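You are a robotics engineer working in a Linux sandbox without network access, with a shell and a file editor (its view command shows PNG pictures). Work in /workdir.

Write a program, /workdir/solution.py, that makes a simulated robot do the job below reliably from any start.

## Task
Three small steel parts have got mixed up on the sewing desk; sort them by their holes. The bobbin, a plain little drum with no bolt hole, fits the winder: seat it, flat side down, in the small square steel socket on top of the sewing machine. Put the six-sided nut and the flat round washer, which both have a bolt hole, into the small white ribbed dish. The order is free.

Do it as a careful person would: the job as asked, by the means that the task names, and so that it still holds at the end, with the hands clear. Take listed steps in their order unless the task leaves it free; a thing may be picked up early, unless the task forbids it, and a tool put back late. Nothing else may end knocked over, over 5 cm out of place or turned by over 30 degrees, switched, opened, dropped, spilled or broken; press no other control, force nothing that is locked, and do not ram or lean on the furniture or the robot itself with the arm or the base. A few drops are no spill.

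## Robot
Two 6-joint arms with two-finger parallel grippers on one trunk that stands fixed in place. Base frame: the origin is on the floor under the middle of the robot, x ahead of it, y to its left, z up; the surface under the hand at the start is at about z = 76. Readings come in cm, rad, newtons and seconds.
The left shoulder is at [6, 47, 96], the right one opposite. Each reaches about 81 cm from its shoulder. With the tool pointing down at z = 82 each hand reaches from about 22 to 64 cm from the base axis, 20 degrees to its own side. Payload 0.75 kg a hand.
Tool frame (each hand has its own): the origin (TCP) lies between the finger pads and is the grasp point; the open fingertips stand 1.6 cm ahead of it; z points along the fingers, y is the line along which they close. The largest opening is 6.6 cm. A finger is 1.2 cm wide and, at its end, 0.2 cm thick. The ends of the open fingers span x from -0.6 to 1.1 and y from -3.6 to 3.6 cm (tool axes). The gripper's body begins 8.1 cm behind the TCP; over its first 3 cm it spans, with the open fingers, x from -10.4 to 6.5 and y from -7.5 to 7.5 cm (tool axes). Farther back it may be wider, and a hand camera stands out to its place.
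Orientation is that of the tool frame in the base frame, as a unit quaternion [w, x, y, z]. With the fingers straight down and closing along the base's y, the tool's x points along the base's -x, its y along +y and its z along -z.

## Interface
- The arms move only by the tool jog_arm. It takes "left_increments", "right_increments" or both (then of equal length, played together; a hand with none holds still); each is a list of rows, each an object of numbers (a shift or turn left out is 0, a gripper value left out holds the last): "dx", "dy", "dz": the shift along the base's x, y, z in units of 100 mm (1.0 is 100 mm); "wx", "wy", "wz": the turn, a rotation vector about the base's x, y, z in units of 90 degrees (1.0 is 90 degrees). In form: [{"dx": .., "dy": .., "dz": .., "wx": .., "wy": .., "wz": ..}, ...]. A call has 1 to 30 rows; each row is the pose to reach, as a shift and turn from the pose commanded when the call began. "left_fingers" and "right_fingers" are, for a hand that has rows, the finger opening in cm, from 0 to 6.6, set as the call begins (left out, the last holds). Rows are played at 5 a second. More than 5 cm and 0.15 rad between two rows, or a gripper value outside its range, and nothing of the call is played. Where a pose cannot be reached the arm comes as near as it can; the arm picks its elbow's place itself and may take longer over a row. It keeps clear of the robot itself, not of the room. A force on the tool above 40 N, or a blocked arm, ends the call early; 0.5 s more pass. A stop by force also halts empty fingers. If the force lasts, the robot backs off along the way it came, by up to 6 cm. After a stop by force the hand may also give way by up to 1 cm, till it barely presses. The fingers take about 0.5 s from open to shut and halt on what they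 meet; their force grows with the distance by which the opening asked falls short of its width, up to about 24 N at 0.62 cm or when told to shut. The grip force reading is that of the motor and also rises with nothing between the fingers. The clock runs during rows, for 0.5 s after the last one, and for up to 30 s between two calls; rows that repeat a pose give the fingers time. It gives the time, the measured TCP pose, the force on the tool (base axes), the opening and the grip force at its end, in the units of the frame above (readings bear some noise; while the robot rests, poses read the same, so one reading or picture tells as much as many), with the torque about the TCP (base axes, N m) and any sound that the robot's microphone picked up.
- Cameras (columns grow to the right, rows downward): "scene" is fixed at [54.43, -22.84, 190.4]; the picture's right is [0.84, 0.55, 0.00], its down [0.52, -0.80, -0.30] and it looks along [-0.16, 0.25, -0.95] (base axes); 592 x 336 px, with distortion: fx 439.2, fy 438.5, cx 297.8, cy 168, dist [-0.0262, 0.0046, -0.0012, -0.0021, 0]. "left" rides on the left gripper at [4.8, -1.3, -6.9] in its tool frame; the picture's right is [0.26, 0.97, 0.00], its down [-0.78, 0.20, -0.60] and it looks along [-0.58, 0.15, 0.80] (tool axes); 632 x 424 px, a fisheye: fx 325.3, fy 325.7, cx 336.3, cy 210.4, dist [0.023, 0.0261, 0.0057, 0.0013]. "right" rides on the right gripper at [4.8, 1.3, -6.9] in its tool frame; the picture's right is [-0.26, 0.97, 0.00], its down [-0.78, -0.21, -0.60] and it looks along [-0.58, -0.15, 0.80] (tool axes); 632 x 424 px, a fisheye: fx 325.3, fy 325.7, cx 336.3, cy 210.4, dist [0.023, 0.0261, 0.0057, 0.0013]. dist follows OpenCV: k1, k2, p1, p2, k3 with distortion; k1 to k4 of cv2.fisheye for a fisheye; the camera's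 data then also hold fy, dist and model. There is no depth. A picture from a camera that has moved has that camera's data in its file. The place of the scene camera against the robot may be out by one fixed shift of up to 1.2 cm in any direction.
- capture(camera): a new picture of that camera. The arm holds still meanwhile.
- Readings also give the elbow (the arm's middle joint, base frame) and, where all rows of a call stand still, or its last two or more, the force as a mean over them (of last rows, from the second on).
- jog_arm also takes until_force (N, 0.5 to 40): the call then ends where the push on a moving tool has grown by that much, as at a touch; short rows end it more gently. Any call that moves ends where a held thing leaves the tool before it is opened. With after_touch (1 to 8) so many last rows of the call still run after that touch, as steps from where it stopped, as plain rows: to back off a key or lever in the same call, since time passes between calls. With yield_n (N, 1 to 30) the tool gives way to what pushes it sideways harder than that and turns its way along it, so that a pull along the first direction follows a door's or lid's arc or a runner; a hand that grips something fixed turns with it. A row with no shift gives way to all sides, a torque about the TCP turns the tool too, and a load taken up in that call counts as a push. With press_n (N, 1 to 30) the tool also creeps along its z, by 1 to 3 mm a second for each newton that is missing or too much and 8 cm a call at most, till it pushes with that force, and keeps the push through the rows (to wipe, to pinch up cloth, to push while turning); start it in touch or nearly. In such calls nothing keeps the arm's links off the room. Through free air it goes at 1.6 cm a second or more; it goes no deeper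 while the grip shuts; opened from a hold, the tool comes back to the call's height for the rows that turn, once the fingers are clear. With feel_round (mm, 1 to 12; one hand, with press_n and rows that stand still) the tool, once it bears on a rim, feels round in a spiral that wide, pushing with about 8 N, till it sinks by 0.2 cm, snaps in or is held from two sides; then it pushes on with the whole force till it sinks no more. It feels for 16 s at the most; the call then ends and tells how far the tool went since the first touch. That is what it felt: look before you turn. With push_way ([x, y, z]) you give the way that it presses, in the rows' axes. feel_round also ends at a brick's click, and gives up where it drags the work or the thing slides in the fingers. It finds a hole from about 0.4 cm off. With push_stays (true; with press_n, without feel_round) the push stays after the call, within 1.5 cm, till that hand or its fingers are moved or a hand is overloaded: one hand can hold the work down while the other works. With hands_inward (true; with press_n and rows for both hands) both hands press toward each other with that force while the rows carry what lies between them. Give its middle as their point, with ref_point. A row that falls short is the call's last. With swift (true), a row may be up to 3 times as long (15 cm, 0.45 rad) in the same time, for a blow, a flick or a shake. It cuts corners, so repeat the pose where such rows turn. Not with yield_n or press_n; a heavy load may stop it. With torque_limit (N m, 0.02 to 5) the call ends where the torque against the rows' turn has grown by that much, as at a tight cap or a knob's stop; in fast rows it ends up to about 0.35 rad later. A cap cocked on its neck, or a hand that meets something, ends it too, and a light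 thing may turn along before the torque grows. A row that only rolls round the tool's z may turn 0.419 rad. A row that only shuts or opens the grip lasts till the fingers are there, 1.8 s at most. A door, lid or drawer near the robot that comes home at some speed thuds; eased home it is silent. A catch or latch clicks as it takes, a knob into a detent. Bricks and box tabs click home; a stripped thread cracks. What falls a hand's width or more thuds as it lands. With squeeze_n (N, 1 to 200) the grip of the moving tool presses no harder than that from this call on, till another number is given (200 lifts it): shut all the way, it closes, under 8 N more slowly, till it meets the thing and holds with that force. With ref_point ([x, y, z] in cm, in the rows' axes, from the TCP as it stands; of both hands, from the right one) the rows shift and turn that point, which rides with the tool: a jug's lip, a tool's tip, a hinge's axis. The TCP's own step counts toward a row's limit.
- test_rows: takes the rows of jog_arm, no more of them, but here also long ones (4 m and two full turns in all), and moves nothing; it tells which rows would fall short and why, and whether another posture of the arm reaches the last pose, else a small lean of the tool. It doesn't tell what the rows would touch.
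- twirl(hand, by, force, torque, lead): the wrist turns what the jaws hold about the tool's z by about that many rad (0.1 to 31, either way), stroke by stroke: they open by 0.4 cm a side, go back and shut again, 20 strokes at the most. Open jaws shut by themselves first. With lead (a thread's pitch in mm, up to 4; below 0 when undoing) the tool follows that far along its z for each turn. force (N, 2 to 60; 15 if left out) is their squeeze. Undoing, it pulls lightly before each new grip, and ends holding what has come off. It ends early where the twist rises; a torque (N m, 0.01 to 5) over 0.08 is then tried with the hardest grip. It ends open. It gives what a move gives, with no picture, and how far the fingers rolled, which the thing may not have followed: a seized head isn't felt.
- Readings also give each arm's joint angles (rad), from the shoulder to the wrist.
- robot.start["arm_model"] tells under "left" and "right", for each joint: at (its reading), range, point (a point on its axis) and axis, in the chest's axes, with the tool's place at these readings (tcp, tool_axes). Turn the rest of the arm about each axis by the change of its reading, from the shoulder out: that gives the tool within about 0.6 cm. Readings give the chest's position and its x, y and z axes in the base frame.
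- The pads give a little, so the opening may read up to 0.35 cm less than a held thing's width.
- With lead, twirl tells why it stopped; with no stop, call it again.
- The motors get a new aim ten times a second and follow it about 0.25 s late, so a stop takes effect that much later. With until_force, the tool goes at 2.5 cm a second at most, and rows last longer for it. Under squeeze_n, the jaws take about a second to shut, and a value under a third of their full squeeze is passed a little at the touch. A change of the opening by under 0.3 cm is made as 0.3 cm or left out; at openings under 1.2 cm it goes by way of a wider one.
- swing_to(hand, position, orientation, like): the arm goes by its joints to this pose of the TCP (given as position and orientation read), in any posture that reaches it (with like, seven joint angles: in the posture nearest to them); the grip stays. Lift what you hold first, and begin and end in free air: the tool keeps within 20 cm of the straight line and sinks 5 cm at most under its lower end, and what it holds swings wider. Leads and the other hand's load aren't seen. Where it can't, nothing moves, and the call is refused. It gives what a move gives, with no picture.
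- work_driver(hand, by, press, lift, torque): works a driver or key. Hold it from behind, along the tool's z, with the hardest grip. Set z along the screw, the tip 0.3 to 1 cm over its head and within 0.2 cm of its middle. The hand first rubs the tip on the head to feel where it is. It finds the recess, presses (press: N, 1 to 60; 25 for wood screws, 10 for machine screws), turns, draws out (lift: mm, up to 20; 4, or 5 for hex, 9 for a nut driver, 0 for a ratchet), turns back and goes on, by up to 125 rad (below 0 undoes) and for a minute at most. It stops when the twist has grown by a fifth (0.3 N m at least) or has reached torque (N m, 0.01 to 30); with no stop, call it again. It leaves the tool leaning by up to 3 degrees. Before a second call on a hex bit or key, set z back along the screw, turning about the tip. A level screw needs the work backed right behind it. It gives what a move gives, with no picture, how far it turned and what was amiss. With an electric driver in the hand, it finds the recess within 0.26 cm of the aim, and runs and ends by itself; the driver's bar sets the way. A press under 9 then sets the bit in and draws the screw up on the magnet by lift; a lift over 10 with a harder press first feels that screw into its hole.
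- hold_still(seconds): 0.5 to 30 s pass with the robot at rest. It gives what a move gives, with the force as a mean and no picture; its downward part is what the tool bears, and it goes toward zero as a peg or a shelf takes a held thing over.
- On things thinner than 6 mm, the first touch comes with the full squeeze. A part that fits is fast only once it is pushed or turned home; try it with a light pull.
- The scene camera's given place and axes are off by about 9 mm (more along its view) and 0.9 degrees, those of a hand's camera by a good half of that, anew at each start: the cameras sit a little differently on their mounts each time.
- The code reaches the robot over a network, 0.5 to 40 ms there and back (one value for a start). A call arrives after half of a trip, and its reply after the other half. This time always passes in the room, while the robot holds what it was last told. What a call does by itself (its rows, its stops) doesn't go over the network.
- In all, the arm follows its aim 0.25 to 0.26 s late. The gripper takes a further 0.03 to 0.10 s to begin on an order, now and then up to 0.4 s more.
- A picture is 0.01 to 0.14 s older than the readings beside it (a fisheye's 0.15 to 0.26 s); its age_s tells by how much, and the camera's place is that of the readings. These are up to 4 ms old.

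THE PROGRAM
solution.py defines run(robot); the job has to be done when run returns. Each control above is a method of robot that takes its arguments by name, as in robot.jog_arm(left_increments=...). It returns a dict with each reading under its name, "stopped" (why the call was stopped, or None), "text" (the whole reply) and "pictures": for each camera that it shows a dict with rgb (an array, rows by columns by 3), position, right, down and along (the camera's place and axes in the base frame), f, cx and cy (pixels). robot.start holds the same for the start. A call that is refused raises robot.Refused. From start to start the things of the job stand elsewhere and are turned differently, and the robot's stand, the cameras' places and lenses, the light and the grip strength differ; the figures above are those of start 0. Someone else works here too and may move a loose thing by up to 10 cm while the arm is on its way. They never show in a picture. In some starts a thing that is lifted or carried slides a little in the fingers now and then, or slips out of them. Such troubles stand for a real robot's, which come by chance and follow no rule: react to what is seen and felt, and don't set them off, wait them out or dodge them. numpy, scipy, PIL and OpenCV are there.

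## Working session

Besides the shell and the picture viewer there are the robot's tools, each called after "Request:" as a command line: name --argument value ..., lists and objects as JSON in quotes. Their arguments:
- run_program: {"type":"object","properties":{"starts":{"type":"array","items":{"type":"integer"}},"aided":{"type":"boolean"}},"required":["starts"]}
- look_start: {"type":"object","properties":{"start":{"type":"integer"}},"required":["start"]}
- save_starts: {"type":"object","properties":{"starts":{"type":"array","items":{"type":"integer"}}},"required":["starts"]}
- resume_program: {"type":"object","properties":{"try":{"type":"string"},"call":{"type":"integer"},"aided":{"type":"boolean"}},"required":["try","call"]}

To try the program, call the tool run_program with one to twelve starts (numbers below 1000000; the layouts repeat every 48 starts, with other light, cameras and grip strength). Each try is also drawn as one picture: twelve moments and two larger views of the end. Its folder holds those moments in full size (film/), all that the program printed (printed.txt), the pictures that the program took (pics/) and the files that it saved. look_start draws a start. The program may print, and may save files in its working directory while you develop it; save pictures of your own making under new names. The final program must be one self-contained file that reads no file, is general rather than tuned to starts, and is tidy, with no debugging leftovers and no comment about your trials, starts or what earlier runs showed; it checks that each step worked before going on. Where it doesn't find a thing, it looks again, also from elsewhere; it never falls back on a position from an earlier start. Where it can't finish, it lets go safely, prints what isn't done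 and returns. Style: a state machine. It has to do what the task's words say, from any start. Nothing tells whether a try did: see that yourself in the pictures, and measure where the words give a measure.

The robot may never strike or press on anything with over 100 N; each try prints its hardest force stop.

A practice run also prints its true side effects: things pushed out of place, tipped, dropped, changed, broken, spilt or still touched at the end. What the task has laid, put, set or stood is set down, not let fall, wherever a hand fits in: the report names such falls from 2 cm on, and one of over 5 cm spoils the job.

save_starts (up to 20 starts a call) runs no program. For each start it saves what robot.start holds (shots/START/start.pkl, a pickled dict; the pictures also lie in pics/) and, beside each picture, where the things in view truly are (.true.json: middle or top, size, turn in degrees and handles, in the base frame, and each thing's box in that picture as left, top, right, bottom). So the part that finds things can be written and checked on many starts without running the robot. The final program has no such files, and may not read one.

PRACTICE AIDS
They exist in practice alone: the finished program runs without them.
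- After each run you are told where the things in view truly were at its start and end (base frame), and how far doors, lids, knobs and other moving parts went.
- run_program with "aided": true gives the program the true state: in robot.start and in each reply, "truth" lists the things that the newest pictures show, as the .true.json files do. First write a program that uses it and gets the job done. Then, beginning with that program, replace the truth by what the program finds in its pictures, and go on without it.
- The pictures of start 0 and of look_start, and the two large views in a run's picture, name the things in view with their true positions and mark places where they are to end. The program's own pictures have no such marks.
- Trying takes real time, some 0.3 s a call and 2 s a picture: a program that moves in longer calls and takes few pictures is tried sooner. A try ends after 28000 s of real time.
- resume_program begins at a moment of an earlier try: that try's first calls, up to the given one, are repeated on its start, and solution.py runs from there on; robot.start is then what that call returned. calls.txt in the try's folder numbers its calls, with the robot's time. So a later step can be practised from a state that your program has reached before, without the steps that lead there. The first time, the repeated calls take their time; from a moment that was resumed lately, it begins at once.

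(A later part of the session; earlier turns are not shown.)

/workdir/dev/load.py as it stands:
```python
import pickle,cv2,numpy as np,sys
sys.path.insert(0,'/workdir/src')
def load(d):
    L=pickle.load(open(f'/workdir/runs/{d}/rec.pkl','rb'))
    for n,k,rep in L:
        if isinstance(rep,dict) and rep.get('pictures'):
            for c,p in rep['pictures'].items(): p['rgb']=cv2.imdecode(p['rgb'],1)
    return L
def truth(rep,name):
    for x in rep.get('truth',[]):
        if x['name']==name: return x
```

```bash
cd /workdir; ls; ls src dev runs; cat build.sh; cat src/a_geom.py
```

```text
build.sh
dev
pics
runs
shots
solution.py
src
start0
summ.py
dev:
ba.py
ba2.py
base.py
cam.py
err.py
exp1.py
fit.py
geo.py
geo2.py
grip.py
jt.py
kin.py
lib.py
load.py
mont.py
ov.py
rec.py
series.py
survey0.py
tcal.py
tcal2.py
tcal3.py
tmach.py
tpatch.py
tpatch2.py
tsee.py
tsock.py
ttip.py

runs:
002_start1
005_start40
006_start0
007_start0
007_start48
008_start0
009_start1
009_start11
009_start14
009_start19
009_start2
009_start23
009_start29
009_start3
009_start34
009_start45
009_start5
009_start8
010_start11
010_start3

src:
a_geom.py
b_calib.py
c_see.py
d_arm.py
#!/bin/bash
cd /workdir; cat src/*.py "$@" > solution.py
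import cv2
import numpy as np
from scipy import ndimage
from scipy.optimize import least_squares
from scipy.spatial.transform import Rotation

UP = np.array([0.0, 0.0, 1.0])
SIDES = ("left", "right")


# ---------------------------------------------------------------- geometry

def turn(axis, angle):
    """Rotation matrices about a coordinate axis (0, 1 or 2), for any shape of angles."""
    angle = np.asarray(angle, float)
    i, j = (axis + 1) % 3, (axis + 2) % 3
    m = np.zeros(angle.shape + (3, 3))
    m[..., axis, axis] = 1
    m[..., i, i] = m[..., j, j] = np.cos(angle)
    m[..., j, i] = np.sin(angle)
    m[..., i, j] = -np.sin(angle)
    return m


def apply(rot, vec):
    return np.einsum("...ij,...j->...i", rot, vec)


def unit(vec):
    return vec / np.maximum(np.linalg.norm(vec, axis=-1, keepdims=True), 1e-9)


def tool_axes(heading, lean):
    """Fingers down and closing level, the camera looking toward `heading`, the tips leaning that way by `lean`."""
    return turn(2, heading) @ turn(1, -np.asarray(lean, float)) @ np.diag([-1.0, 1.0, -1.0])


def ring(radius, z=0.0, count=48):
    a = np.arange(count) * 2 * np.pi / count
    return np.c_[radius * np.cos(a), radius * np.sin(a), np.full(count, z)]


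def box_points(low, high, spacing=2.5):
    """Points over the faces of a box."""
    ticks = [np.linspace(a, b, int(np.ceil((b - a) / spacing)) + 1) for a, b in zip(low, high)]
    points = np.stack(np.meshgrid(*ticks), -1).reshape(-1, 3)
    return points[(np.isclose(points, low) | np.isclose(points, high)).any(1)]


def box_distance(points, low, high):
    d = np.maximum(np.asarray(low) - points, points - np.asarray(high))
    return np.linalg.norm(np.maximum(d, 0), axis=-1) + np.minimum(d.max(-1), 0)


# ---------------------------------------------------------------- the robot's build (cm, rad)

UPPER_ARM = np.array([5.955, 0.0, 30.0])
FOREARM = 30.0
WRIST_TO_TCP = 19.974
JOINT_LOW = np.array([-2.9, -1.65, 0.48, -2.8, 0.3, -2.8])
JOINT_HIGH = np.array([2.9, 1.1, 2.9, 2.8, 2.05, 2.8])
JOINT_SENSE = {"left": np.array([-1, 1, 1, -1, 1, -1]), "right": np.ones(6)}
WIDE_OPEN = 6.6
TIP_X, TIP_Z = (-0.25, 0.8), 1.55
# Sections of a finger from its tip back: z, x from, x to, inner and outer face beyond half the opening.
FINGER = np.array([(TIP_Z, *TIP_X, 0.0, 0.25), (0.0, -0.7, 1.15, 0.1, 0.9), (-2.0, -1.5, 1.7, 0.25, 1.9),
                   (-4.0, -2.3, 2.4, 0.4, 2.6), (-5.7, -2.8, 3.1, 0.5, 2.8)])
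HAND_BODY = np.vstack([box_points((-2.5, -7.5, -10.3), (2.5, 7.5, -7.2)),
                       box_points((-4.0, -2.2, -13.5), (3.2, 2.2, -8.0)),
                       box_points((-11.2, -2.9, -13.5), (-6.0, 2.9, -8.3)),
                       box_points((4.0, -2.5, -9.5), (6.5, 2.5, -6.6)),
                       box_points((-3.6, -3.6, -22.0), (3.6, 3.6, -13.5), 4.0)])
ROBOT_BOXES = (((-18.0, -59.0, 78.5), (17.5, 59.0, 83.4)), ((-16.0, -4.0, 83.0), (-4.0, 4.0, 200.0)))


def finger_points(gap, sign):
    """Corner points of one finger in the tool frame, about a centimetre apart along it."""
    z = np.linspace(FINGER[-1, 0], FINGER[0, 0], 9)
    x0, x1, inner, outer = (np.interp(z, FINGER[::-1, 0], FINGER[::-1, k]) for k in range(1, 5))
    return np.vstack([np.c_[x, sign * (gap / 2 + y), z] for x in (x0, x1) for y in (inner, outer)])


def arm_frames(shoulder, q):
    """Elbow, wrist and the frames after each of the six joints."""
    q = np.asarray(q, float)
    frames = [turn(2, q[..., 0])]
    for axis, angle in ((1, q[..., 1]), (1, q[..., 2] - np.pi / 2), (0, q[..., 3]), (1, q[..., 4]), (0, q[..., 5])):
        frames.append(frames[-1] @ turn(axis, angle))
    elbow = shoulder + apply(frames[1], UPPER_ARM)
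    return elbow, elbow + FOREARM * frames[2][..., 0], frames


def forward(shoulder, q):
    _, wrist, frames = arm_frames(shoulder, q)
    return wrist + WRIST_TO_TCP * frames[5][..., 0], frames[5] @ turn(1, np.pi / 2)


def inverse(shoulder, position, axes):
    """Joint angles for a tool pose, elbow up and wrist bent down; NaN out of reach."""
    wrist = position - WRIST_TO_TCP * axes[..., 2] - shoulder
    upper, span = np.linalg.norm(UPPER_ARM), np.linalg.norm(wrist, axis=-1)
    with np.errstate(invalid="ignore"):
        lift = np.arccos((upper ** 2 + span ** 2 - FOREARM ** 2) / (2 * upper * span))
        bend = np.arccos((span ** 2 - upper ** 2 - FOREARM ** 2) / (2 * upper * FOREARM))
    kink = np.arctan2(UPPER_ARM[0], UPPER_ARM[2])
    q0 = np.arctan2(wrist[..., 1], wrist[..., 0])
    q1 = np.arccos(wrist[..., 2] / span) - lift - kink
    q2 = bend + kink
    m = np.swapaxes(turn(2, q0) @ turn(1, q1 + q2 - np.pi / 2), -1, -2) @ axes @ turn(1, -np.pi / 2)
    return np.stack([q0, q1, q2, np.arctan2(m[..., 1, 0], -m[..., 2, 0]), np.arccos(np.clip(m[..., 0, 0], -1, 1)),
                     np.arctan2(m[..., 0, 1], m[..., 0, 2])], -1)


def read_joints(reply, side):
    return np.delete(reply[side + "_joint angles"], 2) * JOINT_SENSE[side]


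def picture_pose(picture):
    axes = np.c_[picture["right"], picture["down"], picture["along"]]
    return np.array(picture["position"], float), Rotation.from_matrix(axes).as_matrix()
```

```bash
cd /workdir; cat src/b_calib.py
```

```text
# ---------------------------------------------------------------- cameras and their calibration

class View:
    """A fisheye picture of a hand camera; the calibration sets its true position and axes."""

    def __init__(self, side, picture, q, gap):
        self.side, self.q, self.gap = side, q, gap
        self.rgb = np.ascontiguousarray(picture["rgb"])
        self.focal = np.array([picture["f"], picture["fy"]])
        self.centre = np.array([picture["cx"], picture["cy"]])
        self.dist = np.r_[np.asarray(picture["dist"])[::-1], 1.0]
        self.warmth, self.brightness = warmth(self.rgb), brightness(self.rgb)
        self.position = self.axes = self.free = None

    def pixels(self, local):
        radius = np.hypot(local[..., 0], local[..., 1]) + 1e-12
        angle = np.arctan2(radius, local[..., 2])
        return local[..., :2] * (angle * np.polyval(self.dist, angle ** 2) / radius)[..., None] * self.focal + self.centre

    def local_rays(self, pixels):
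        m = (np.asarray(pixels, float) - self.centre) / self.focal
        radius = np.linalg.norm(m, axis=-1, keepdims=True) + 1e-12
        angle = radius
        for _ in range(12):
            angle = radius / np.polyval(self.dist, angle ** 2)
        return np.concatenate([m / radius * np.sin(angle), np.cos(angle)], -1)

    def project(self, points):
        return self.pixels((points - self.position) @ self.axes)

    def rays(self, pixels):
        return self.local_rays(pixels) @ self.axes.T

    def sample(self, image, points):
        """The image at the given points in the room (zero outside the picture)."""
        pixels = self.project(points).astype(np.float32)
        flat = pixels if pixels.ndim == 3 else pixels.reshape(-1, 1, 2)
        return cv2.remap(image, flat, None, cv2.INTER_LINEAR).reshape(pixels.shape[:-1] + image.shape[2:])


class Calibration:
    """Finds each arm's joint offsets, the seat of its camera and the desk's height from matches between pictures."""

    SPREAD = np.r_[np.tile(np.r_[np.radians([1.5, 1.5, 1.5, 3, 3, 3]), [0.5] * 3, np.radians([0.4] * 3)], 2), 1.0]

    def __init__(self, start, shoulders, desk):
        self.shoulders, self.given_desk = shoulders, desk
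        self.x = np.zeros(len(self.SPREAD))
        self.views, self.features, self.matches = [], [], []
        self.sift = cv2.SIFT_create(2000, contrastThreshold=0.006)
        self.given_mount = {}
        for side in SIDES:
            tcp, tool = forward(shoulders[side], read_joints(start, side))
            eye, axes = picture_pose(start["pictures"][side])
            self.given_mount[side] = tool.T @ (eye - tcp), tool.T @ axes

    @property
    def desk(self):
        return self.given_desk + self.x[-1]

    def offsets(self, side, x=None):
        return (self.x if x is None else x)[12 * SIDES.index(side):][:12]

    def mount(self, side, x=None):
        """The camera's position and axes in its tool frame."""
        (eye, axes), offsets = self.given_mount[side], self.offsets(side, x)
        return eye + offsets[6:9], Rotation.from_rotvec(offsets[9:]).as_matrix() @ axes

    def tool(self, side, q, x=None):
        """Where the tool truly is when the joints read q."""
        return forward(self.shoulders[side], q + self.offsets(side, x)[:6])

    def joints(self, side, position, axes):
        """What the joints have to read for the tool to be truly there."""
        return inverse(self.shoulders[side], position, axes) - self.offsets(side)[:6]

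    def camera(self, side, q, x=None):
        (tcp, tool), (eye, axes) = self.tool(side, q, x), self.mount(side, x)
        return tcp + tool @ eye, tool @ axes

    def view(self, side, picture, gap):
        (eye, axes), (mount_eye, mount_axes) = picture_pose(picture), self.given_mount[side]
        tool = axes @ mount_axes.T
        view = View(side, picture, inverse(self.shoulders[side], eye - tool @ mount_eye, tool), gap)
        self.place(view)
        return view

    def place(self, view):
        """Sets a view's true pose, and the part of its picture that the fingers leave free."""
        view.position, view.axes = self.camera(view.side, view.q)
        eye, axes = self.mount(view.side)
        view.free = np.ones(view.rgb.shape[:2], np.float32)
        for sign in (-1, 1):
            outline = view.pixels((finger_points(view.gap, sign) - eye) @ axes)
            cv2.fillConvexPoly(view.free, cv2.convexHull(np.int32(outline)), 0)
        view.free = cv2.erode(view.free, np.ones((7, 7)), borderValue=0)

    def add(self, view):
        grey = cv2.cvtColor(view.rgb, cv2.COLOR_RGB2GRAY)
        points, codes = self.sift.detectAndCompute(grey, np.uint8(view.free))
        if len(points) < 10:
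            return
        pixels = np.array([p.pt for p in points]) - 0.25
        codes = np.sqrt(codes / np.maximum(codes.sum(1, keepdims=True), 1e-6))
        for k, (other, (other_pixels, other_codes)) in enumerate(zip(self.views, self.features)):
            likeness = codes @ other_codes.T
            best = likeness.argmax(1)
            second, first = np.sqrt(np.maximum(2 - 2 * np.partition(likeness, -2, 1)[:, -2:], 0)).T
            good = (first < 0.75 * second) & (likeness.argmax(0)[best] == np.arange(len(best)))
            good &= np.linalg.norm(pixels - other_pixels[best], axis=1) > 4
            count = good.sum()
            self.matches.append(np.c_[np.full(count, len(self.views)), np.full(count, k), view.local_rays(pixels[good]),
                                      other.local_rays(other_pixels[best[good]])])
        self.views.append(view)
        self.features.append((pixels, codes))

    def misfits(self, x, matches):
        """Per match, in pixels: how far its two rays pass each other, and how far off the desk they meet."""
        eyes, axes = np.zeros((len(self.views), 3)), np.zeros((len(self.views), 3, 3))
        for side in SIDES:
            own = [k for k, view in enumerate(self.views) if view.side == side]
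            if own:
                eyes[own], axes[own] = self.camera(side, np.array([self.views[k].q for k in own]), x)
        i, j = matches[:, :2].astype(int).T
        a, b = apply(axes[i], matches[:, 2:5]), apply(axes[j], matches[:, 5:8])
        base = eyes[j] - eyes[i]
        across_a, across_b = np.cross(base, a), np.cross(base, b)
        passing = (across_a * b).sum(1) / np.sqrt((across_a ** 2 + across_b ** 2).sum(1) + 1e-6)
        along = unit(base * [1, 1, 0])
        spots, blur = [], 0
        for eye, ray in ((eyes[i], a), (eyes[j], b)):
            fall = np.maximum(-ray[:, 2], 0.05)
            reach = (eye[:, 2] - self.given_desk - x[-1]) / fall
            spots.append(((eye + ray * reach[:, None]) * along).sum(1))
            blur = blur + reach ** 2 * (1 + ((ray * along).sum(1) / fall) ** 2)
        return np.r_[passing, (spots[0] - spots[1]) / np.sqrt(blur)] * self.views[0].focal[0]

    def solve(self, widths):
        """Robust Gauss-Newton steps, one for each width (pixels) of the loss. Returns how many matches agree."""
        matches = np.vstack(self.matches)
        for width in widths:
            misfit = self.misfits(self.x, matches)
            slopes = np.stack([self.misfits(self.x + step, matches) - misfit
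                               for step in np.diag(self.SPREAD) * 1e-4], 1) * 1e4
            passing, off_desk = (misfit.reshape(2, -1) / width) ** 2
            weights = np.r_[1 + passing, 1 + passing + off_desk] ** -2 / (3 * width) ** 2
            normal = slopes.T @ (slopes * weights[:, None]) + np.eye(len(self.x))
            self.x = self.x - self.SPREAD * np.linalg.solve(normal, slopes.T @ (weights * misfit) + self.x / self.SPREAD)
        for view in self.views:
            self.place(view)
        return int((passing < 1).sum())
```

```bash
cd /workdir; cat src/c_see.py; cat src/d_arm.py
```

```text
# ---------------------------------------------------------------- the things of the job (cm)

class Shape:
    """An upright body on its foot: an outline with its outward normals, and a height."""

    def __init__(self, radius, height, corners=0, foot=None, band=0.35):
        self.radius, self.height, self.corners, self.band = radius, height, corners, band
        self.taper = 1.0 if foot is None else foot / radius
        self.normals = self.outline = ring(1.0)
        if corners:
            faces = ring(1.0, count=corners)
            along = np.linspace(-0.75, 0.75, 48 // corners)[:, None, None] * np.tan(np.pi / corners)
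            self.outline = (faces + along * np.cross(UP, faces)).reshape(-1, 3)
            self.normals = np.tile(faces, (len(along), 1))
        self.outline = self.outline * radius

    def top(self, eye):
        return self.outline + self.height * UP, self.normals

    def silhouette(self, eye):
        top, foot = self.outline + self.height * UP, self.outline * self.taper
        slope = self.radius * (1 - self.taper) / self.height
        facing = ((eye - top) * (self.normals - slope * UP)).sum(1) > 0
        return np.where(facing[:, None], foot, top), self.normals


SHAPES = {"bobbin": Shape(1.05, 1.2), "nut": Shape(0.865, 0.8, corners=6, band=0.3), "washer": Shape(1.5, 0.2),
          "dish": Shape(4.5, 4.6, foot=4.1, band=0.8)}
PARTS = ("bobbin", "nut", "washer")
DISH_FLOOR, DISH_INNER = 1.1, 3.5
SOCKET_INNER, SOCKET_OUTER, SOCKET_WALL = 1.3, 1.6, 0.6

# The sewing machine in a frame at its socket's floor: x from front to back, y toward the needle.
MACHINE_HEIGHT = 26.0
MACHINE_MARKS = (("teal", (1.8, -7.2, -6.0)), ("teal", (-5.2, -0.5, -10.0)), ("teal", (3.7, -3.5, 0.7)),
                 ("red", (3.1, 16.0, 2.5)), ("red", (-7.0, -2.0, -22.8)), ("green", (-3.4, 25.0, -9.0)))
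MACHINE_BOXES = (((-6.2, -6.0, -26.0), (9.8, 30.0, -20.0)), ((-4.2, -5.5, -20.0), (7.8, 5.2, 0.0)),
                 ((-2.9, 5.0, -8.0), (6.5, 29.3, 0.0)), ((-3.9, 21.0, -20.0), (7.0, 29.3, 0.0)),
                 ((-1.9, -8.8, -9.7), (5.5, -5.5, -2.3)), ((-6.4, -2.2, -11.7), (-4.0, 1.2, -8.3)),
                 ((-7.8, -3.5, -24.0), (-6.0, -0.5, -21.6)), ((2.7, -4.7, 0.0), (4.7, -2.3, 1.5)),
                 ((1.4, 14.2, 0.0), (4.8, 17.8, 5.2)))


# ---------------------------------------------------------------- finding things in pictures

def warmth(rgb):
    """High on the wooden desk, low on steel and china."""
    rgb = rgb.astype(np.float32)
    return (rgb[..., 0] - rgb[..., 2]) / (rgb[..., 0] + rgb[..., 2] + 16)


def brightness(rgb):
    return np.log(rgb.astype(np.float32).mean(-1) + 10)


def paint(rgb, colour):
    red, green, blue = np.moveaxis(rgb.astype(np.float32) + 6, -1, 0)
    return np.float32({"teal": (np.minimum(green, blue) > 1.2 * red) & (blue > 0.8 * green) & (green > 0.8 * blue),
                       "red": (red > 1.6 * green) & (blue > 0.8 * green),
                       "green": (green > 1.15 * red) & (green > 1.25 * blue)}[colour])


def plane(centre, half, cell):
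    """A level grid of points; rows go along y and columns along x."""
    ticks = np.arange(-round(half / cell), round(half / cell) + 1) * cell
    return centre + np.stack(np.meshgrid(ticks, ticks, [0.0]), -1)[:, :, 0]


def fit_edges(views, signal, edges, pose, spread, reaches, band):
    """Shifts and turns a body (pose: x, y, z, yaw) till its edges lie where the signal rises outward.

    Returns the pose, how well the signal across the edges follows a clean step (up to 1) and that step's size.
    """
    first, pose, spread = np.array(pose, float), np.array(pose, float), np.array(spread, float)
    images = [getattr(view, signal) for view in views]
    ticks = np.linspace(-1, 1, 31)

    def traces():
        rot = turn(2, pose[3])
        for view, image in zip(views, images):
            arms, normals = (a @ rot.T for a in edges((view.position - pose[:3]) @ rot))
            sight = pose[:3] + arms - view.position
            pixel = np.linalg.norm(sight, axis=1) / view.focal[0] / np.linalg.norm(
                np.cross(unit(sight), normals), axis=1)
            yield view, image, arms, normals, sight, pixel

    def across(view, image, arms, normals, offsets):
        return view.sample(image, (pose[:3] + arms)[:, None] + offsets[..., None] * normals[:, None])

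    for reach in reaches:
        rows, found, weights = [], [], []
        for view, image, arms, normals, sight, pixel in traces():
            span, half = np.maximum(reach, 3 * pixel)[:, None], np.maximum(0.03, 1.3 * pixel)[:, None]
            rise = (across(view, image, arms, normals, ticks * span + half)
                    - across(view, image, arms, normals, ticks * span - half))
            rise = np.maximum(rise, 0) * across(view, view.free, arms, normals, ticks * span).min(1, keepdims=True)
            peak = ticks[(rise * (1 - 0.6 * ticks ** 2)).argmax(1)][:, None]
            near = rise ** 2 * (np.abs(ticks - peak) * span <= half + span / 15)
            offset = (near * ticks * span).sum(1) / (near.sum(1) + 1e-9)
            strength = np.minimum(rise.max(1) / (np.percentile(rise.max(1), 60) + 1e-6), 1)
            row = np.c_[normals[:, :2], -(normals * sight).sum(1) / sight[:, 2], np.cross(arms, normals)[:, 2]]
            rows.append(row / pixel[:, None])
            found.append(offset / pixel)
            weights.append(strength ** 2 / 4)
        rows, found, weights = np.vstack(rows) * spread, np.concatenate(found), np.concatenate(weights)
        step = np.zeros(4)
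        for width in (8, 4, 2, 1.2, 1.2):
            trust = weights / (1 + ((found - rows @ step) / width) ** 2)
            step = np.linalg.solve(rows.T @ (rows * trust[:, None]) + np.eye(4),
                                   rows.T @ (trust * found) + (first - pose) / spread)
        pose += step * spread

    likeness, size = [], []
    for view, image, arms, normals, _, pixel in traces():
        offsets = np.tile(ticks * band, (len(arms), 1))
        seen = across(view, view.free, arms, normals, offsets).min(1) > 0.5
        if seen.mean() > 0.5:
            values = across(view, image, arms, normals, offsets)[seen].ravel()
            ideal = np.tanh(offsets / (1.3 * pixel[:, None]))[seen].ravel()
            shared = np.mean((values - values.mean()) * ideal)
            likeness.append(shared / (values.std() * ideal.std() + 1e-6))
            size.append(2 * shared / ideal.var())
    return pose, max(likeness, default=0.0), max(size, default=0.0)


def pale_spots(view, height, inner, outer, cell):
    """Places at that height where a pale patch about as big as `inner` lies amid wood."""
    points = plane(np.r_[view.position[:2], height], 1.2 * (view.position[2] - height) + outer, cell)
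    warm, free = view.sample(view.warmth, points), view.sample(view.free, points)
    size = round(outer / cell)
    radius = np.hypot(*np.mgrid[-size:size + 1, -size:size + 1]) * cell

    def mean(where):
        kernel = np.float32(where) / where.sum()
        seen = cv2.filter2D(free, -1, kernel)
        return cv2.filter2D(warm * free, -1, kernel) / (seen + 1e-3), seen

    (inside, seen), (around, _) = mean(radius <= inner), mean((radius > 0.8 * outer) & (radius <= outer))
    drop = (around - inside) * (seen > 0.6)
    peaks = (drop == cv2.dilate(drop, np.ones((size, size)))) & (around > 0.1) & (drop > 0.25 * around)
    return points[peaks]


def has_dark_hole(view, pose, height):
    centre, rim = (view.sample(view.brightness, pose[:3] + ring(r, height)).mean() for r in (0.18, 0.68))
    return rim - centre > 0.22


def fit_on_desk(view, name, place, reach=0.6):
    """Fits one thing near a place on the desk. Returns its pose and a score, which is 0 if it is something else."""
    shape = SHAPES[name]
    edges = shape.top if name == "nut" else shape.silhouette
    reaches = (reach, 0.3, 0.15) if name in PARTS else (2.0, 1.0, 0.4)
    fits = [fit_edges([view], "warmth", edges, np.r_[place, yaw], (2, 2, 1e-3, 1), reaches, shape.band)
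            for yaw in (np.radians([0, 20, 40]) if shape.corners else [0])]
    pose, score, size = max(fits, key=lambda fit: fit[1])
    if name in ("nut", "bobbin") and has_dark_hole(view, pose, shape.height) != (name == "nut"):
        return pose, 0.0
    if name == "washer":
        hole, face = (view.sample(view.warmth, pose[:3] + ring(r, shape.height)).mean() for r in (0.2, 1.0))
        score *= hole - face > 0.3 * size
    return pose, score * (size > 0.08)


def sightings(view, desk):
    """All that looks like a part or the dish in a view, as (name, pose, score)."""
    found = []
    for spot in pale_spots(view, desk + 0.7, 1.1, 2.4, 0.15):
        fits = [(name, *fit_on_desk(view, name, np.r_[spot[:2], desk])) for name in PARTS]
        found.append(max(fits, key=lambda fit: fit[2]))
    for spot in pale_spots(view, desk + 2.3, 4.0, 6.5, 0.4):
        found.append(("dish", *fit_on_desk(view, "dish", np.r_[spot[:2], desk])))
    return [fit for fit in found if fit[2] > 0.6]


def find_machine(views, height, cell=0.5):
    """The socket's pose by a vote of the machine's coloured knobs, and how many of them agree."""
    points = plane(np.zeros(3), 100, cell)
    votes = []
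    for colour, mark in MACHINE_MARKS:
        level = points + (height + mark[2]) * UP
        hits = sum(view.sample(cv2.dilate(paint(view.rgb, colour) * view.free, np.ones((3, 3))), level) for view in views)
        seen = sum(view.sample(view.free, level) for view in views)
        votes.append(cv2.GaussianBlur(np.minimum(hits / (0.5 * seen + 1), 1), None, 0.7 / cell))
    best = np.zeros(4), 0.0
    for yaw in np.radians(np.arange(-180, 180, 1.5)):
        total = sum(cv2.warpAffine(vote, np.c_[np.eye(2), -(turn(2, yaw) @ mark)[:2] / cell], vote.shape)
                    for vote, (_, mark) in zip(votes, MACHINE_MARKS))
        if total.max() > best[1]:
            best = np.r_[points.reshape(-1, 3)[total.argmax(), :2], height, yaw], total.max()
    return best


def fit_socket(views, pose, reach, depth, cell=0.02):
    """Lays the inner and outer lines of the socket's rim on the pictures' edges. Returns the pose and their strength."""
    rot, shifts = turn(2, pose[3]), np.arange(-reach, reach + cell / 2, cell)
    ticks, length = np.arange(-reach - 2, reach + 2, cell), np.linspace(-1, 1, 25) * max(1.2 - reach, 0.6)
    lines = np.array([-SOCKET_OUTER, -SOCKET_INNER, SOCKET_INNER, SOCKET_OUTER])
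    best = pose, 0.0
    for lift in np.arange(-depth, depth + 0.01, 0.04):
        centre, totals = pose[:3] + (SOCKET_WALL + lift) * UP, []
        for across, along in (rot.T[:2], rot.T[1::-1]):
            points = centre + ticks[:, None, None] * across + length[:, None] * along
            total = 0
            for view in views:
                profile = view.sample(view.brightness, points).mean(1)
                seen = ndimage.minimum_filter1d(view.sample(view.free, points).min(1), 9)
                edge = np.abs(ndimage.gaussian_filter1d(profile, 0.02 / cell, order=1)) / cell * seen
                edge = np.sqrt(ndimage.gaussian_filter1d(edge, 0.05 / cell))
                total = total + np.interp(shifts[:, None] + lines, ticks, edge).mean(1) / len(views)
            totals.append(total)
        strength = np.mean(np.max(totals, 1))
        if strength > best[1]:
            best = pose + np.r_[rot @ np.r_[shifts[np.argmax(totals, 1)], lift], 0], strength
    return best


# ---------------------------------------------------------------- moving an arm

class Setback(Exception):
    """A step did not work; the state machine looks again and takes it up anew."""


class Arm:
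    """Moves one arm along joint paths. Each joint trails its order by a dead band, which is learnt and added."""

    def __init__(self, robot, side, shoulder):
        self.robot, self.side, self.shoulder = robot, side, shoulder
        self.band = np.radians([[-0.2, -1.7, -1.0, -0.3, -0.2, -0.2], [0.2, 0.5, 0.2, 0.3, 0.6, 0.2]])
        self.note(robot.start)
        self.order = self.q.copy()

    def note(self, reply):
        self.reply = reply
        self.q = read_joints(reply, self.side)
        self.gap = reply[self.side + "_finger_gap"]

    def rows(self, orders):
        (here, facing), (there, turned) = forward(self.shoulder, self.order), forward(self.shoulder, orders)
        steps = np.c_[(there - here) / 10, Rotation.from_matrix(turned @ facing.T).as_rotvec() / (np.pi / 2)]
        return [dict(zip(("dx", "dy", "dz", "wx", "wy", "wz"), map(float, step))) for step in steps]

    def lengths(self, path):
        """The steps of a joint path, in units of the longest row that is played."""
        return np.maximum(np.linalg.norm(np.diff(forward(self.shoulder, path)[0], axis=0), axis=1) / 4.5,
                          np.linalg.norm(np.diff(path, axis=0), axis=1) / 0.1)

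    def play(self, orders, **options):
        path = np.vstack([self.order, orders])
        pieces = np.ceil(self.lengths(path) + 1e-6).astype(int)
        orders = np.vstack([np.linspace(a, b, n + 1)[1:] for a, b, n in zip(path, path[1:], pieces)])
        for part in np.array_split(orders, -(-len(orders) // 30)):
            self.note(self.robot.jog_arm(**{self.side + "_increments": self.rows(part)}, **options))
            self.order = part[-1]
            if self.reply["stopped"] or "out of reach" in self.reply["text"]:
                self.order = self.q.copy()
                raise Setback(f"the {self.side} arm was stopped ({self.reply['stopped'] or 'out of reach'})")

    def follow(self, waypoints, pace=0.8, learn=True):
        """Eases through the joint waypoints; `pace` is the top speed as a share of the longest row."""
        start, path = self.q, np.vstack([self.q, waypoints])
        travelled = np.r_[0, np.cumsum(self.lengths(path) + 1e-9)]
        count = int(travelled[-1] / pace) + 5
        speeds = np.minimum(np.minimum(np.arange(1, count + 1), np.arange(count, 0, -1) ** 1.5 / 2), 4)
        marks = np.cumsum(speeds) / speeds.sum() * travelled[-1]
        goals = np.stack([np.interp(marks, travelled, joint) for joint in path.T], 1)
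        lead, way, turning, orders = self.order - start, np.zeros(6), start, []
        still = np.abs(path - start).max(0) < np.radians(0.06)
        for goal in np.where(still, start, goals):
            way = np.where(np.abs(goal - turning) > np.radians(0.05), np.sign(goal - turning), way)
            turning = np.where((goal - turning) * way > 0, goal, turning)
            lead = np.where(way > 0, self.band[1], np.where(way < 0, self.band[0], lead))
            orders.append(goal + lead)
        self.play(orders + orders[-1:] * 2)
        if learn:
            change = np.where(way == 0, 0, self.order - self.q - lead)
            far = np.abs(path - start).max(0) > np.radians(2)
            self.band += change * np.maximum([way < 0, way > 0], far)
```

```bash
cd /workdir; cat dev/lib.py dev/rec.py dev/exp1.py dev/series.py dev/survey0.py
```

```text
import sys,glob,time,os,pickle
sys.path.insert(0,'/workdir/dev')
from load import load,truth
exec(''.join(open(f).read() for f in sorted(glob.glob('/workdir/src/*.py'))))
np.set_printoptions(precision=2,suppress=True,linewidth=200)
SH={'left':np.array([6,47.,96]),'right':np.array([6,-47.,96])}
def views_of(L,cal):
    V=[];gap={'left':6.6,'right':6.6}
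    for n,k,r in L[1:]:
        if isinstance(r,dict):
            for s in SIDES: gap[s]=r.get(s+'_finger_gap',gap[s])
        if n=='capture' and k['camera']!='scene':
            v=cal.view(k['camera'],r['pictures'][k['camera']],gap[k['camera']]);v.truth=r.get('truth',[]);V.append(v)
    return V
RUNS=['009_start%d'%s for s in (1,2,3,5,8,11,14,19,23,29,34,45)]
def setup(run):
    L=load(run);cal=Calibration(L[0][2],SH,76.);cal.x=np.load(f'/workdir/runs/{run}/x.npy');V=views_of(L,cal)
    return L,cal,V
def tr(v,name):
    for x in v.truth:
        if x['name']==name: return np.array(x.get('centre') or x.get('top'))
def grid(c,half,res):
    g=np.arange(-half,half+1e-6,res);xx,yy=np.meshgrid(g,g);return np.stack([xx+c[0],yy+c[1],0*xx+c[2]],-1)


# ---- development only
import pickle as _pk, traceback as _tb
class _Rec:
    def __init__(s,r): s._r=r; s.start=r.start; s.Refused=r.Refused; s.log=[('start',{},r.start)]
    def __getattr__(s,n):
        f=getattr(s._r,n)
        def g(**k):
            try: rep=f(**k)
            except s.Refused as e:
                s.log.append((n,k,'REFUSED '+str(e))); raise
            s.log.append((n,k,rep)); return rep
        return g
    def save(s):
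        out=[]
        for n,k,rep in s.log:
            if isinstance(rep,dict) and rep.get('pictures'):
                rep=dict(rep); rep['pictures']={c:dict(p,rgb=cv2.imencode('.png',p['rgb'])[1]) for c,p in rep['pictures'].items()}
            out.append((n,k,rep))
        _pk.dump(out,open('rec.pkl','wb'))
_run=run
def run(robot):
    r=_Rec(robot)
    try: _run(r)
    finally: r.save()


def run(robot):
    np.set_printoptions(precision=2,suppress=True,linewidth=200)
    rng=np.random.default_rng(0)
    side='right';sh=np.array([6,-47.,96]);arm=Arm(robot,side,sh)
    def swing():
        p,R=forward(sh,arm.q);x,y,z,w=Rotation.from_matrix(R).as_quat()
        r=robot.swing_to(hand=side,position=[float(a) for a in p],orientation=[float(w),float(x),float(y),float(z)],like=list(arm.reply[side+'_joint angles']))
        arm.order=arm.q.copy();arm.note(r);return r
    r=swing();open('swing.txt','w').write(r['text']+str(list(r)))
    P=np.array([36,-14,108.])
    r=robot.test_rows(right_increments=[dict(dx=-1.0,dy=0,dz=-3.5)]);open('test.txt','w').write(str(r))
    r=robot.test_rows(right_increments=[dict(dx=.1),dict(dx=.2)]);open('test.txt','a').write('\n'+str(r))
    for nm,c,h,l in (('down',(42,-18,90),39,0),('lean',(52,-22,110),28,25),('flip',(52,-22,110),28+180+22,-28),('near',(31,-22,88),45,0)):
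        R=tool_axes(np.radians(h),np.radians(l));c=np.array(c,float)
        if nm=='near': arm.follow([inverse(sh,c+[0,0,18],R)])
        t=inverse(sh,c+[0,0,6],R);arm.follow([t]);print(nm,np.degrees(t),'lag',np.degrees(arm.order-arm.q))
        for k in range(5):
            o=[]
            g=c+rng.uniform(-.5,.5,3)*[1,1,0]
            for goal,n in ((c+[0,0,4],1),(g+[0,0,1.5],4),(g,1)):
                for i in range(n):
                    here=forward(sh,arm.q)[0]
                    arm.follow(inverse(sh,np.linspace(here,goal,6)[1:],R),pace=.3)
                    e=forward(sh,arm.q)[0]-goal;o.append('%.2f/%+.2f'%(np.hypot(*e[:2]),e[2]))
                o.append('|')
            print(' '.join(o))
        print(np.degrees(arm.band).ravel())
import sys; sys.path.insert(0,'/workdir/dev')
from lib import *
def series(run,side='right'):
    L=load(run);sh=SH[side];order=read_joints(L[0][2],side);out=[]
    for n,k,r in L[1:]:
        if n=='swing_to': q=read_joints(r,side);out.append((order[None],q));continue
        if n!='jog_arm' or side+'_increments' not in k: continue
        p,R=forward(sh,order);rows=np.array([[x[a] for a in('dx','dy','dz','wx','wy','wz')] for x in k[side+'_increments']])
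        O=inverse(sh,p+rows[:,:3]*10,Rotation.from_rotvec(rows[:,3:]*np.pi/2).as_matrix()@R);order=O[-1];out.append((O,read_joints(r,side)))
    return out
if __name__=='__main__':
    S=series(sys.argv[1]);q=np.degrees([s[1] for s in S]);o=np.degrees([s[0][-1] for s in S]);d=np.diff(q,axis=0,prepend=q[:1]);do=np.diff(o,axis=0,prepend=o[:1])
    for i in range(int(sys.argv[2]),int(sys.argv[3])): print(i,len(S[i][0]),' | '.join('%+.2f %+.2f (%+.2f)'%(do[i,j],d[i,j],o[i,j]-q[i,j]) for j in (0,1,2,4)))
def truth(rep,name):
    for x in rep['truth']:
        if x['name']==name: return np.array(x.get('centre') or x.get('top'))
SURVEY=[(0,24,116,0,0,0),(28,22,114,-8,0,0),(66,30,114,-8,0,0),(58,36,115,15,-70,-20),(50,38,114,0,0,60),(52,54,114,35,0,155),(24,48,114,25,0,155),(35,34,115,18,75,40),(0,24,116,0,0,0)]
def run(robot):
    last=robot.start
    for side in ('right','left'):
        s=1 if side=='right' else -1; sh=np.array([6,-47.*s,96])
        cmd=inverse(sh,*read_pose(robot.start,side))
        def go(q,hold=3,fingers=None):
            nonlocal cmd
            n=int(np.ceil(max(np.abs(q-cmd).max()/0.08,np.linalg.norm(forward(sh,q)[0]-forward(sh,cmd)[0])/3,1)))
            path=list(np.linspace(cmd,q,n+1)[1:])+[q]*hold
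            for i in range(0,len(path),30):
                p0,R0=forward(sh,cmd);p,R=forward(sh,np.array(path[i:i+30]))
                rows=[dict(zip(('dx','dy','dz','wx','wy','wz'),map(float,r))) for r in np.c_[(p-p0)/10,Rotation.from_matrix(R@R0.T).as_rotvec()/(np.pi/2)]]
                k={side+'_increments':rows}
                if fingers is not None:k[side+'_fingers']=fingers
                rep=robot.jog_arm(**k);cmd=path[i:i+30][-1]
            e=np.degrees(cmd-inverse(sh,*read_pose(rep,side)))
            robot.log[-1][1]['_cmd']=cmd
            print(side,rep['time'],np.degrees(cmd).round(0),e.round(1),rep['stopped'])
        def pose(az,r,z,lean,way,roll):
            az,lean,way,roll=np.radians([az*s,lean,way*s,roll*s])
            R=turn(2,az+way)@turn(1,-lean)@turn(2,-way)@np.diag([-1.,1,-1])@turn(2,roll)
            return inverse(sh,np.array([6+r*np.cos(az),sh[1]+r*np.sin(az),z]),R)
        for k,v in enumerate(SURVEY[:-1]):
            go(pose(*v)); robot.capture(camera=side)
        # close views from the truth
        S=truth(robot.start,'bobbin winder seat')
        for name in (('bobbin',) if side=='left' else ('hex nut','flat washer')):
            P=truth(robot.start,name)
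            if P is None or P[0]>S[0]-15 and P[1]>S[1]-20: continue
            az=np.arctan2(P[1]-sh[1],P[0]-6)
            if np.hypot(*(P-sh)[:2])>58: continue
            R=tool_axes(az,0); up=inverse(sh,P+[-6*np.cos(az),-6*np.sin(az),30],R)
            go(up,0)
            for dz in (18,11,6,4): go(inverse(sh,P+[0,0,dz],R)); robot.capture(camera=side)
            go(inverse(sh,P+[0,0,18],R),0); go(up,0)
        if side=='left':
            az=np.arctan2(S[1]-47,S[0]-6);u=np.array([np.cos(az),np.sin(az),0])
            go(pose(40,38,116,10,0,0),0)
            for d,dz,lean in((10,9,20),(4,7,30),(1,5,35)): go(inverse(sh,S-u*d+[0,0,dz],tool_axes(az,np.radians(lean)))); robot.capture(camera=side)
            go(pose(40,38,118,10,0,0),0)
        go(pose(*SURVEY[-1]))
    robot.capture(camera='scene')
```

View /workdir/start0/pics/000_scene.png

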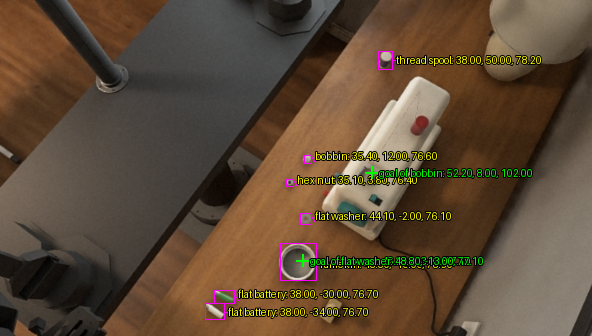

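```bash
cd /workdir; ls runs/009_start3 runs/009_start3/pics | head -60; cat dev/load.py dev/mont.py dev/tsee.py dev/tsock.py; python -c "
import json
for x in json.load(open('shots/3/pics/000_scene.true.json')) if True else []: print(x)
" | head -40; ls shots/3 shots/3/pics
```

```text
runs/009_start3:
calls.txt
film
film.png
pics
printed.txt
rec.pkl
solution.py
x.npy

runs/009_start3/pics:
000_left.json
000_left.png
000_right.json
000_right.png
000_scene.json
000_scene.png
002_right.json
002_right.png
004_right.json
004_right.png
007_right.json
007_right.png
009_right.json
009_right.png
012_right.json
012_right.png
015_right.json
015_right.png
017_right.json
017_right.png
020_right.json
020_right.png
023_right.json
023_right.png
026_right.json
026_right.png
028_right.json
028_right.png
030_right.json
030_right.png
036_right.json
036_right.png
038_right.json
038_right.png
041_right.json
041_right.png
043_right.json
043_right.png
049_left.json
049_left.png
051_left.json
051_left.png
054_left.json
054_left.png
056_left.json
056_left.png
059_left.json
059_left.png
062_left.json
import pickle,cv2,numpy as np,sys
sys.path.insert(0,'/workdir/src')
def load(d):
    L=pickle.load(open(f'/workdir/runs/{d}/rec.pkl','rb'))
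    for n,k,rep in L:
        if isinstance(rep,dict) and rep.get('pictures'):
            for c,p in rep['pictures'].items(): p['rgb']=cv2.imdecode(p['rgb'],1)
    return L
def truth(rep,name):
    for x in rep.get('truth',[]):
        if x['name']==name: return x
import cv2,numpy as np,sys
def mont(files,out,cols=3,scale=1.0,labels=None):
    ims=[cv2.imread(f) if isinstance(f,str) else f for f in files]
    H=max(i.shape[0] for i in ims);W=max(i.shape[1] for i in ims)
    o=[]
    for k,i in enumerate(ims):
        c=np.zeros((H,W,3),np.uint8);c[:i.shape[0],:i.shape[1]]=i
        t=labels[k] if labels else (files[k].split('/')[-1] if isinstance(files[k],str) else str(k))
        cv2.putText(c,str(t),(3,13),0,0.45,(0,255,255),1);o.append(c)
    while len(o)%cols:o.append(np.zeros((H,W,3),np.uint8))
    m=np.vstack([np.hstack(o[i:i+cols]) for i in range(0,len(o),cols)])
    if scale!=1:m=cv2.resize(m,None,fx=scale,fy=scale,interpolation=cv2.INTER_CUBIC if scale>1 else cv2.INTER_AREA)
    cv2.imwrite(out,m)
if __name__=='__main__': mont(sys.argv[3:],sys.argv[1],int(sys.argv[2]))
from lib import *
NM={'bobbin':'bobbin','nut':'hex nut','washer':'flat washer','dish':'ramekin'}
stat={n:[] for n in NM};fp=[];miss=[];T=0
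for run in RUNS:
    L,cal,V=setup(run);D={n:[] for n in NM}
    for k,v in enumerate(V):
        t=time.time();S=sightings(v,cal.desk);T+=time.time()-t
        for n,p,s in S:
            P=[tr(w,NM[n]) for w in V[k::-1]+V[k:] if tr(w,NM[n]) is not None]
            if P and np.hypot(*(p[:2]-P[0][:2]))<1.2: D[n].append(np.r_[p[:2]-P[0][:2],s,np.linalg.norm(v.position-P[0]),k])
            else: fp.append((run,k,n,p[:2].round(1),round(s,2)))
    o=run[4:]
    for n in NM:
        d=np.array(D[n]).reshape(-1,5);m=np.median(d[:,:2],0);e=np.hypot(*(d[:,:2]-m).T)
        o+=' | %s %d/%d %s e %.2f/%.2f s %.2f'%(n[0],(d[:,3]>38).sum(),len(d),m,np.median(e),e.max() if len(e) else 0,np.median(d[:,2]))
    print(o)
print(T);print(len(fp));[print(f) for f in sorted(fp,key=lambda f:-f[4])[:25]]
from lib import *
from cam import poly
tiles=[]
for run in ['009_start%d'%s for s in (3,5,8,11,14,29,34)]:
    L,cal,V=setup(run)
    P=[tr(v,'bobbin winder seat') for v in V if tr(v,'bobbin winder seat') is not None][0]
    pose=np.r_[P[:2]+{3:(-.3,0),5:(.6,.1),8:(-.2,.2),11:(.3,.5),14:(-.1,1),29:(.1,.7),34:(.2,.4)}[int(run[9:])],cal.desk+26,0]
    C=[v for v in V if v.side=='left'][-3:]
    p1,s=fit_socket(C,pose+[.4,-.4,0,0],1.,.3)
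    p2,s=fit_socket(C,p1,.3,.2);print(run,p1[:2]-P[:2],p2[:2]-P[:2],'%.2f s %.2f'%(p2[2]-cal.desk,s),[ (fit_socket([c],p2,.3,0)[0]-p2)[:2] for c in C],'off %.2f'%fit_socket(C,p2+[0,-3.5,0,0],.3,.2)[1])
    v=C[-1];c=v.project(p2[:3]).astype(int)-[75,60];c=np.maximum(c,0)
    tl=cv2.resize(v.rgb[c[1]:c[1]+110,c[0]:c[0]+150,::-1],None,fx=3,fy=3,interpolation=cv2.INTER_CUBIC)
    for r in (1.3,1.6):
        for u in v.project(p2[:3]+Shape(r,.6,4).top(0)[0]@turn(2,p2[3]).T): cv2.circle(tl,tuple(np.int32((u-c+.5)*3)),1,(0,255,0),-1)
    tiles.append(tl)
tiles+=[0*tiles[0]]*(-len(tiles)%4)
cv2.imwrite('../pics/m0.png',np.vstack([np.hstack(tiles[i:i+4]) for i in range(0,len(tiles),4)]))
time_s
things
shots/3:
pics
start.pkl

shots/3/pics:
000_left.json
000_left.png
000_left.true.json
000_right.json
000_right.png
000_right.true.json
000_scene.json
000_scene.png
000_scene.true.json
```

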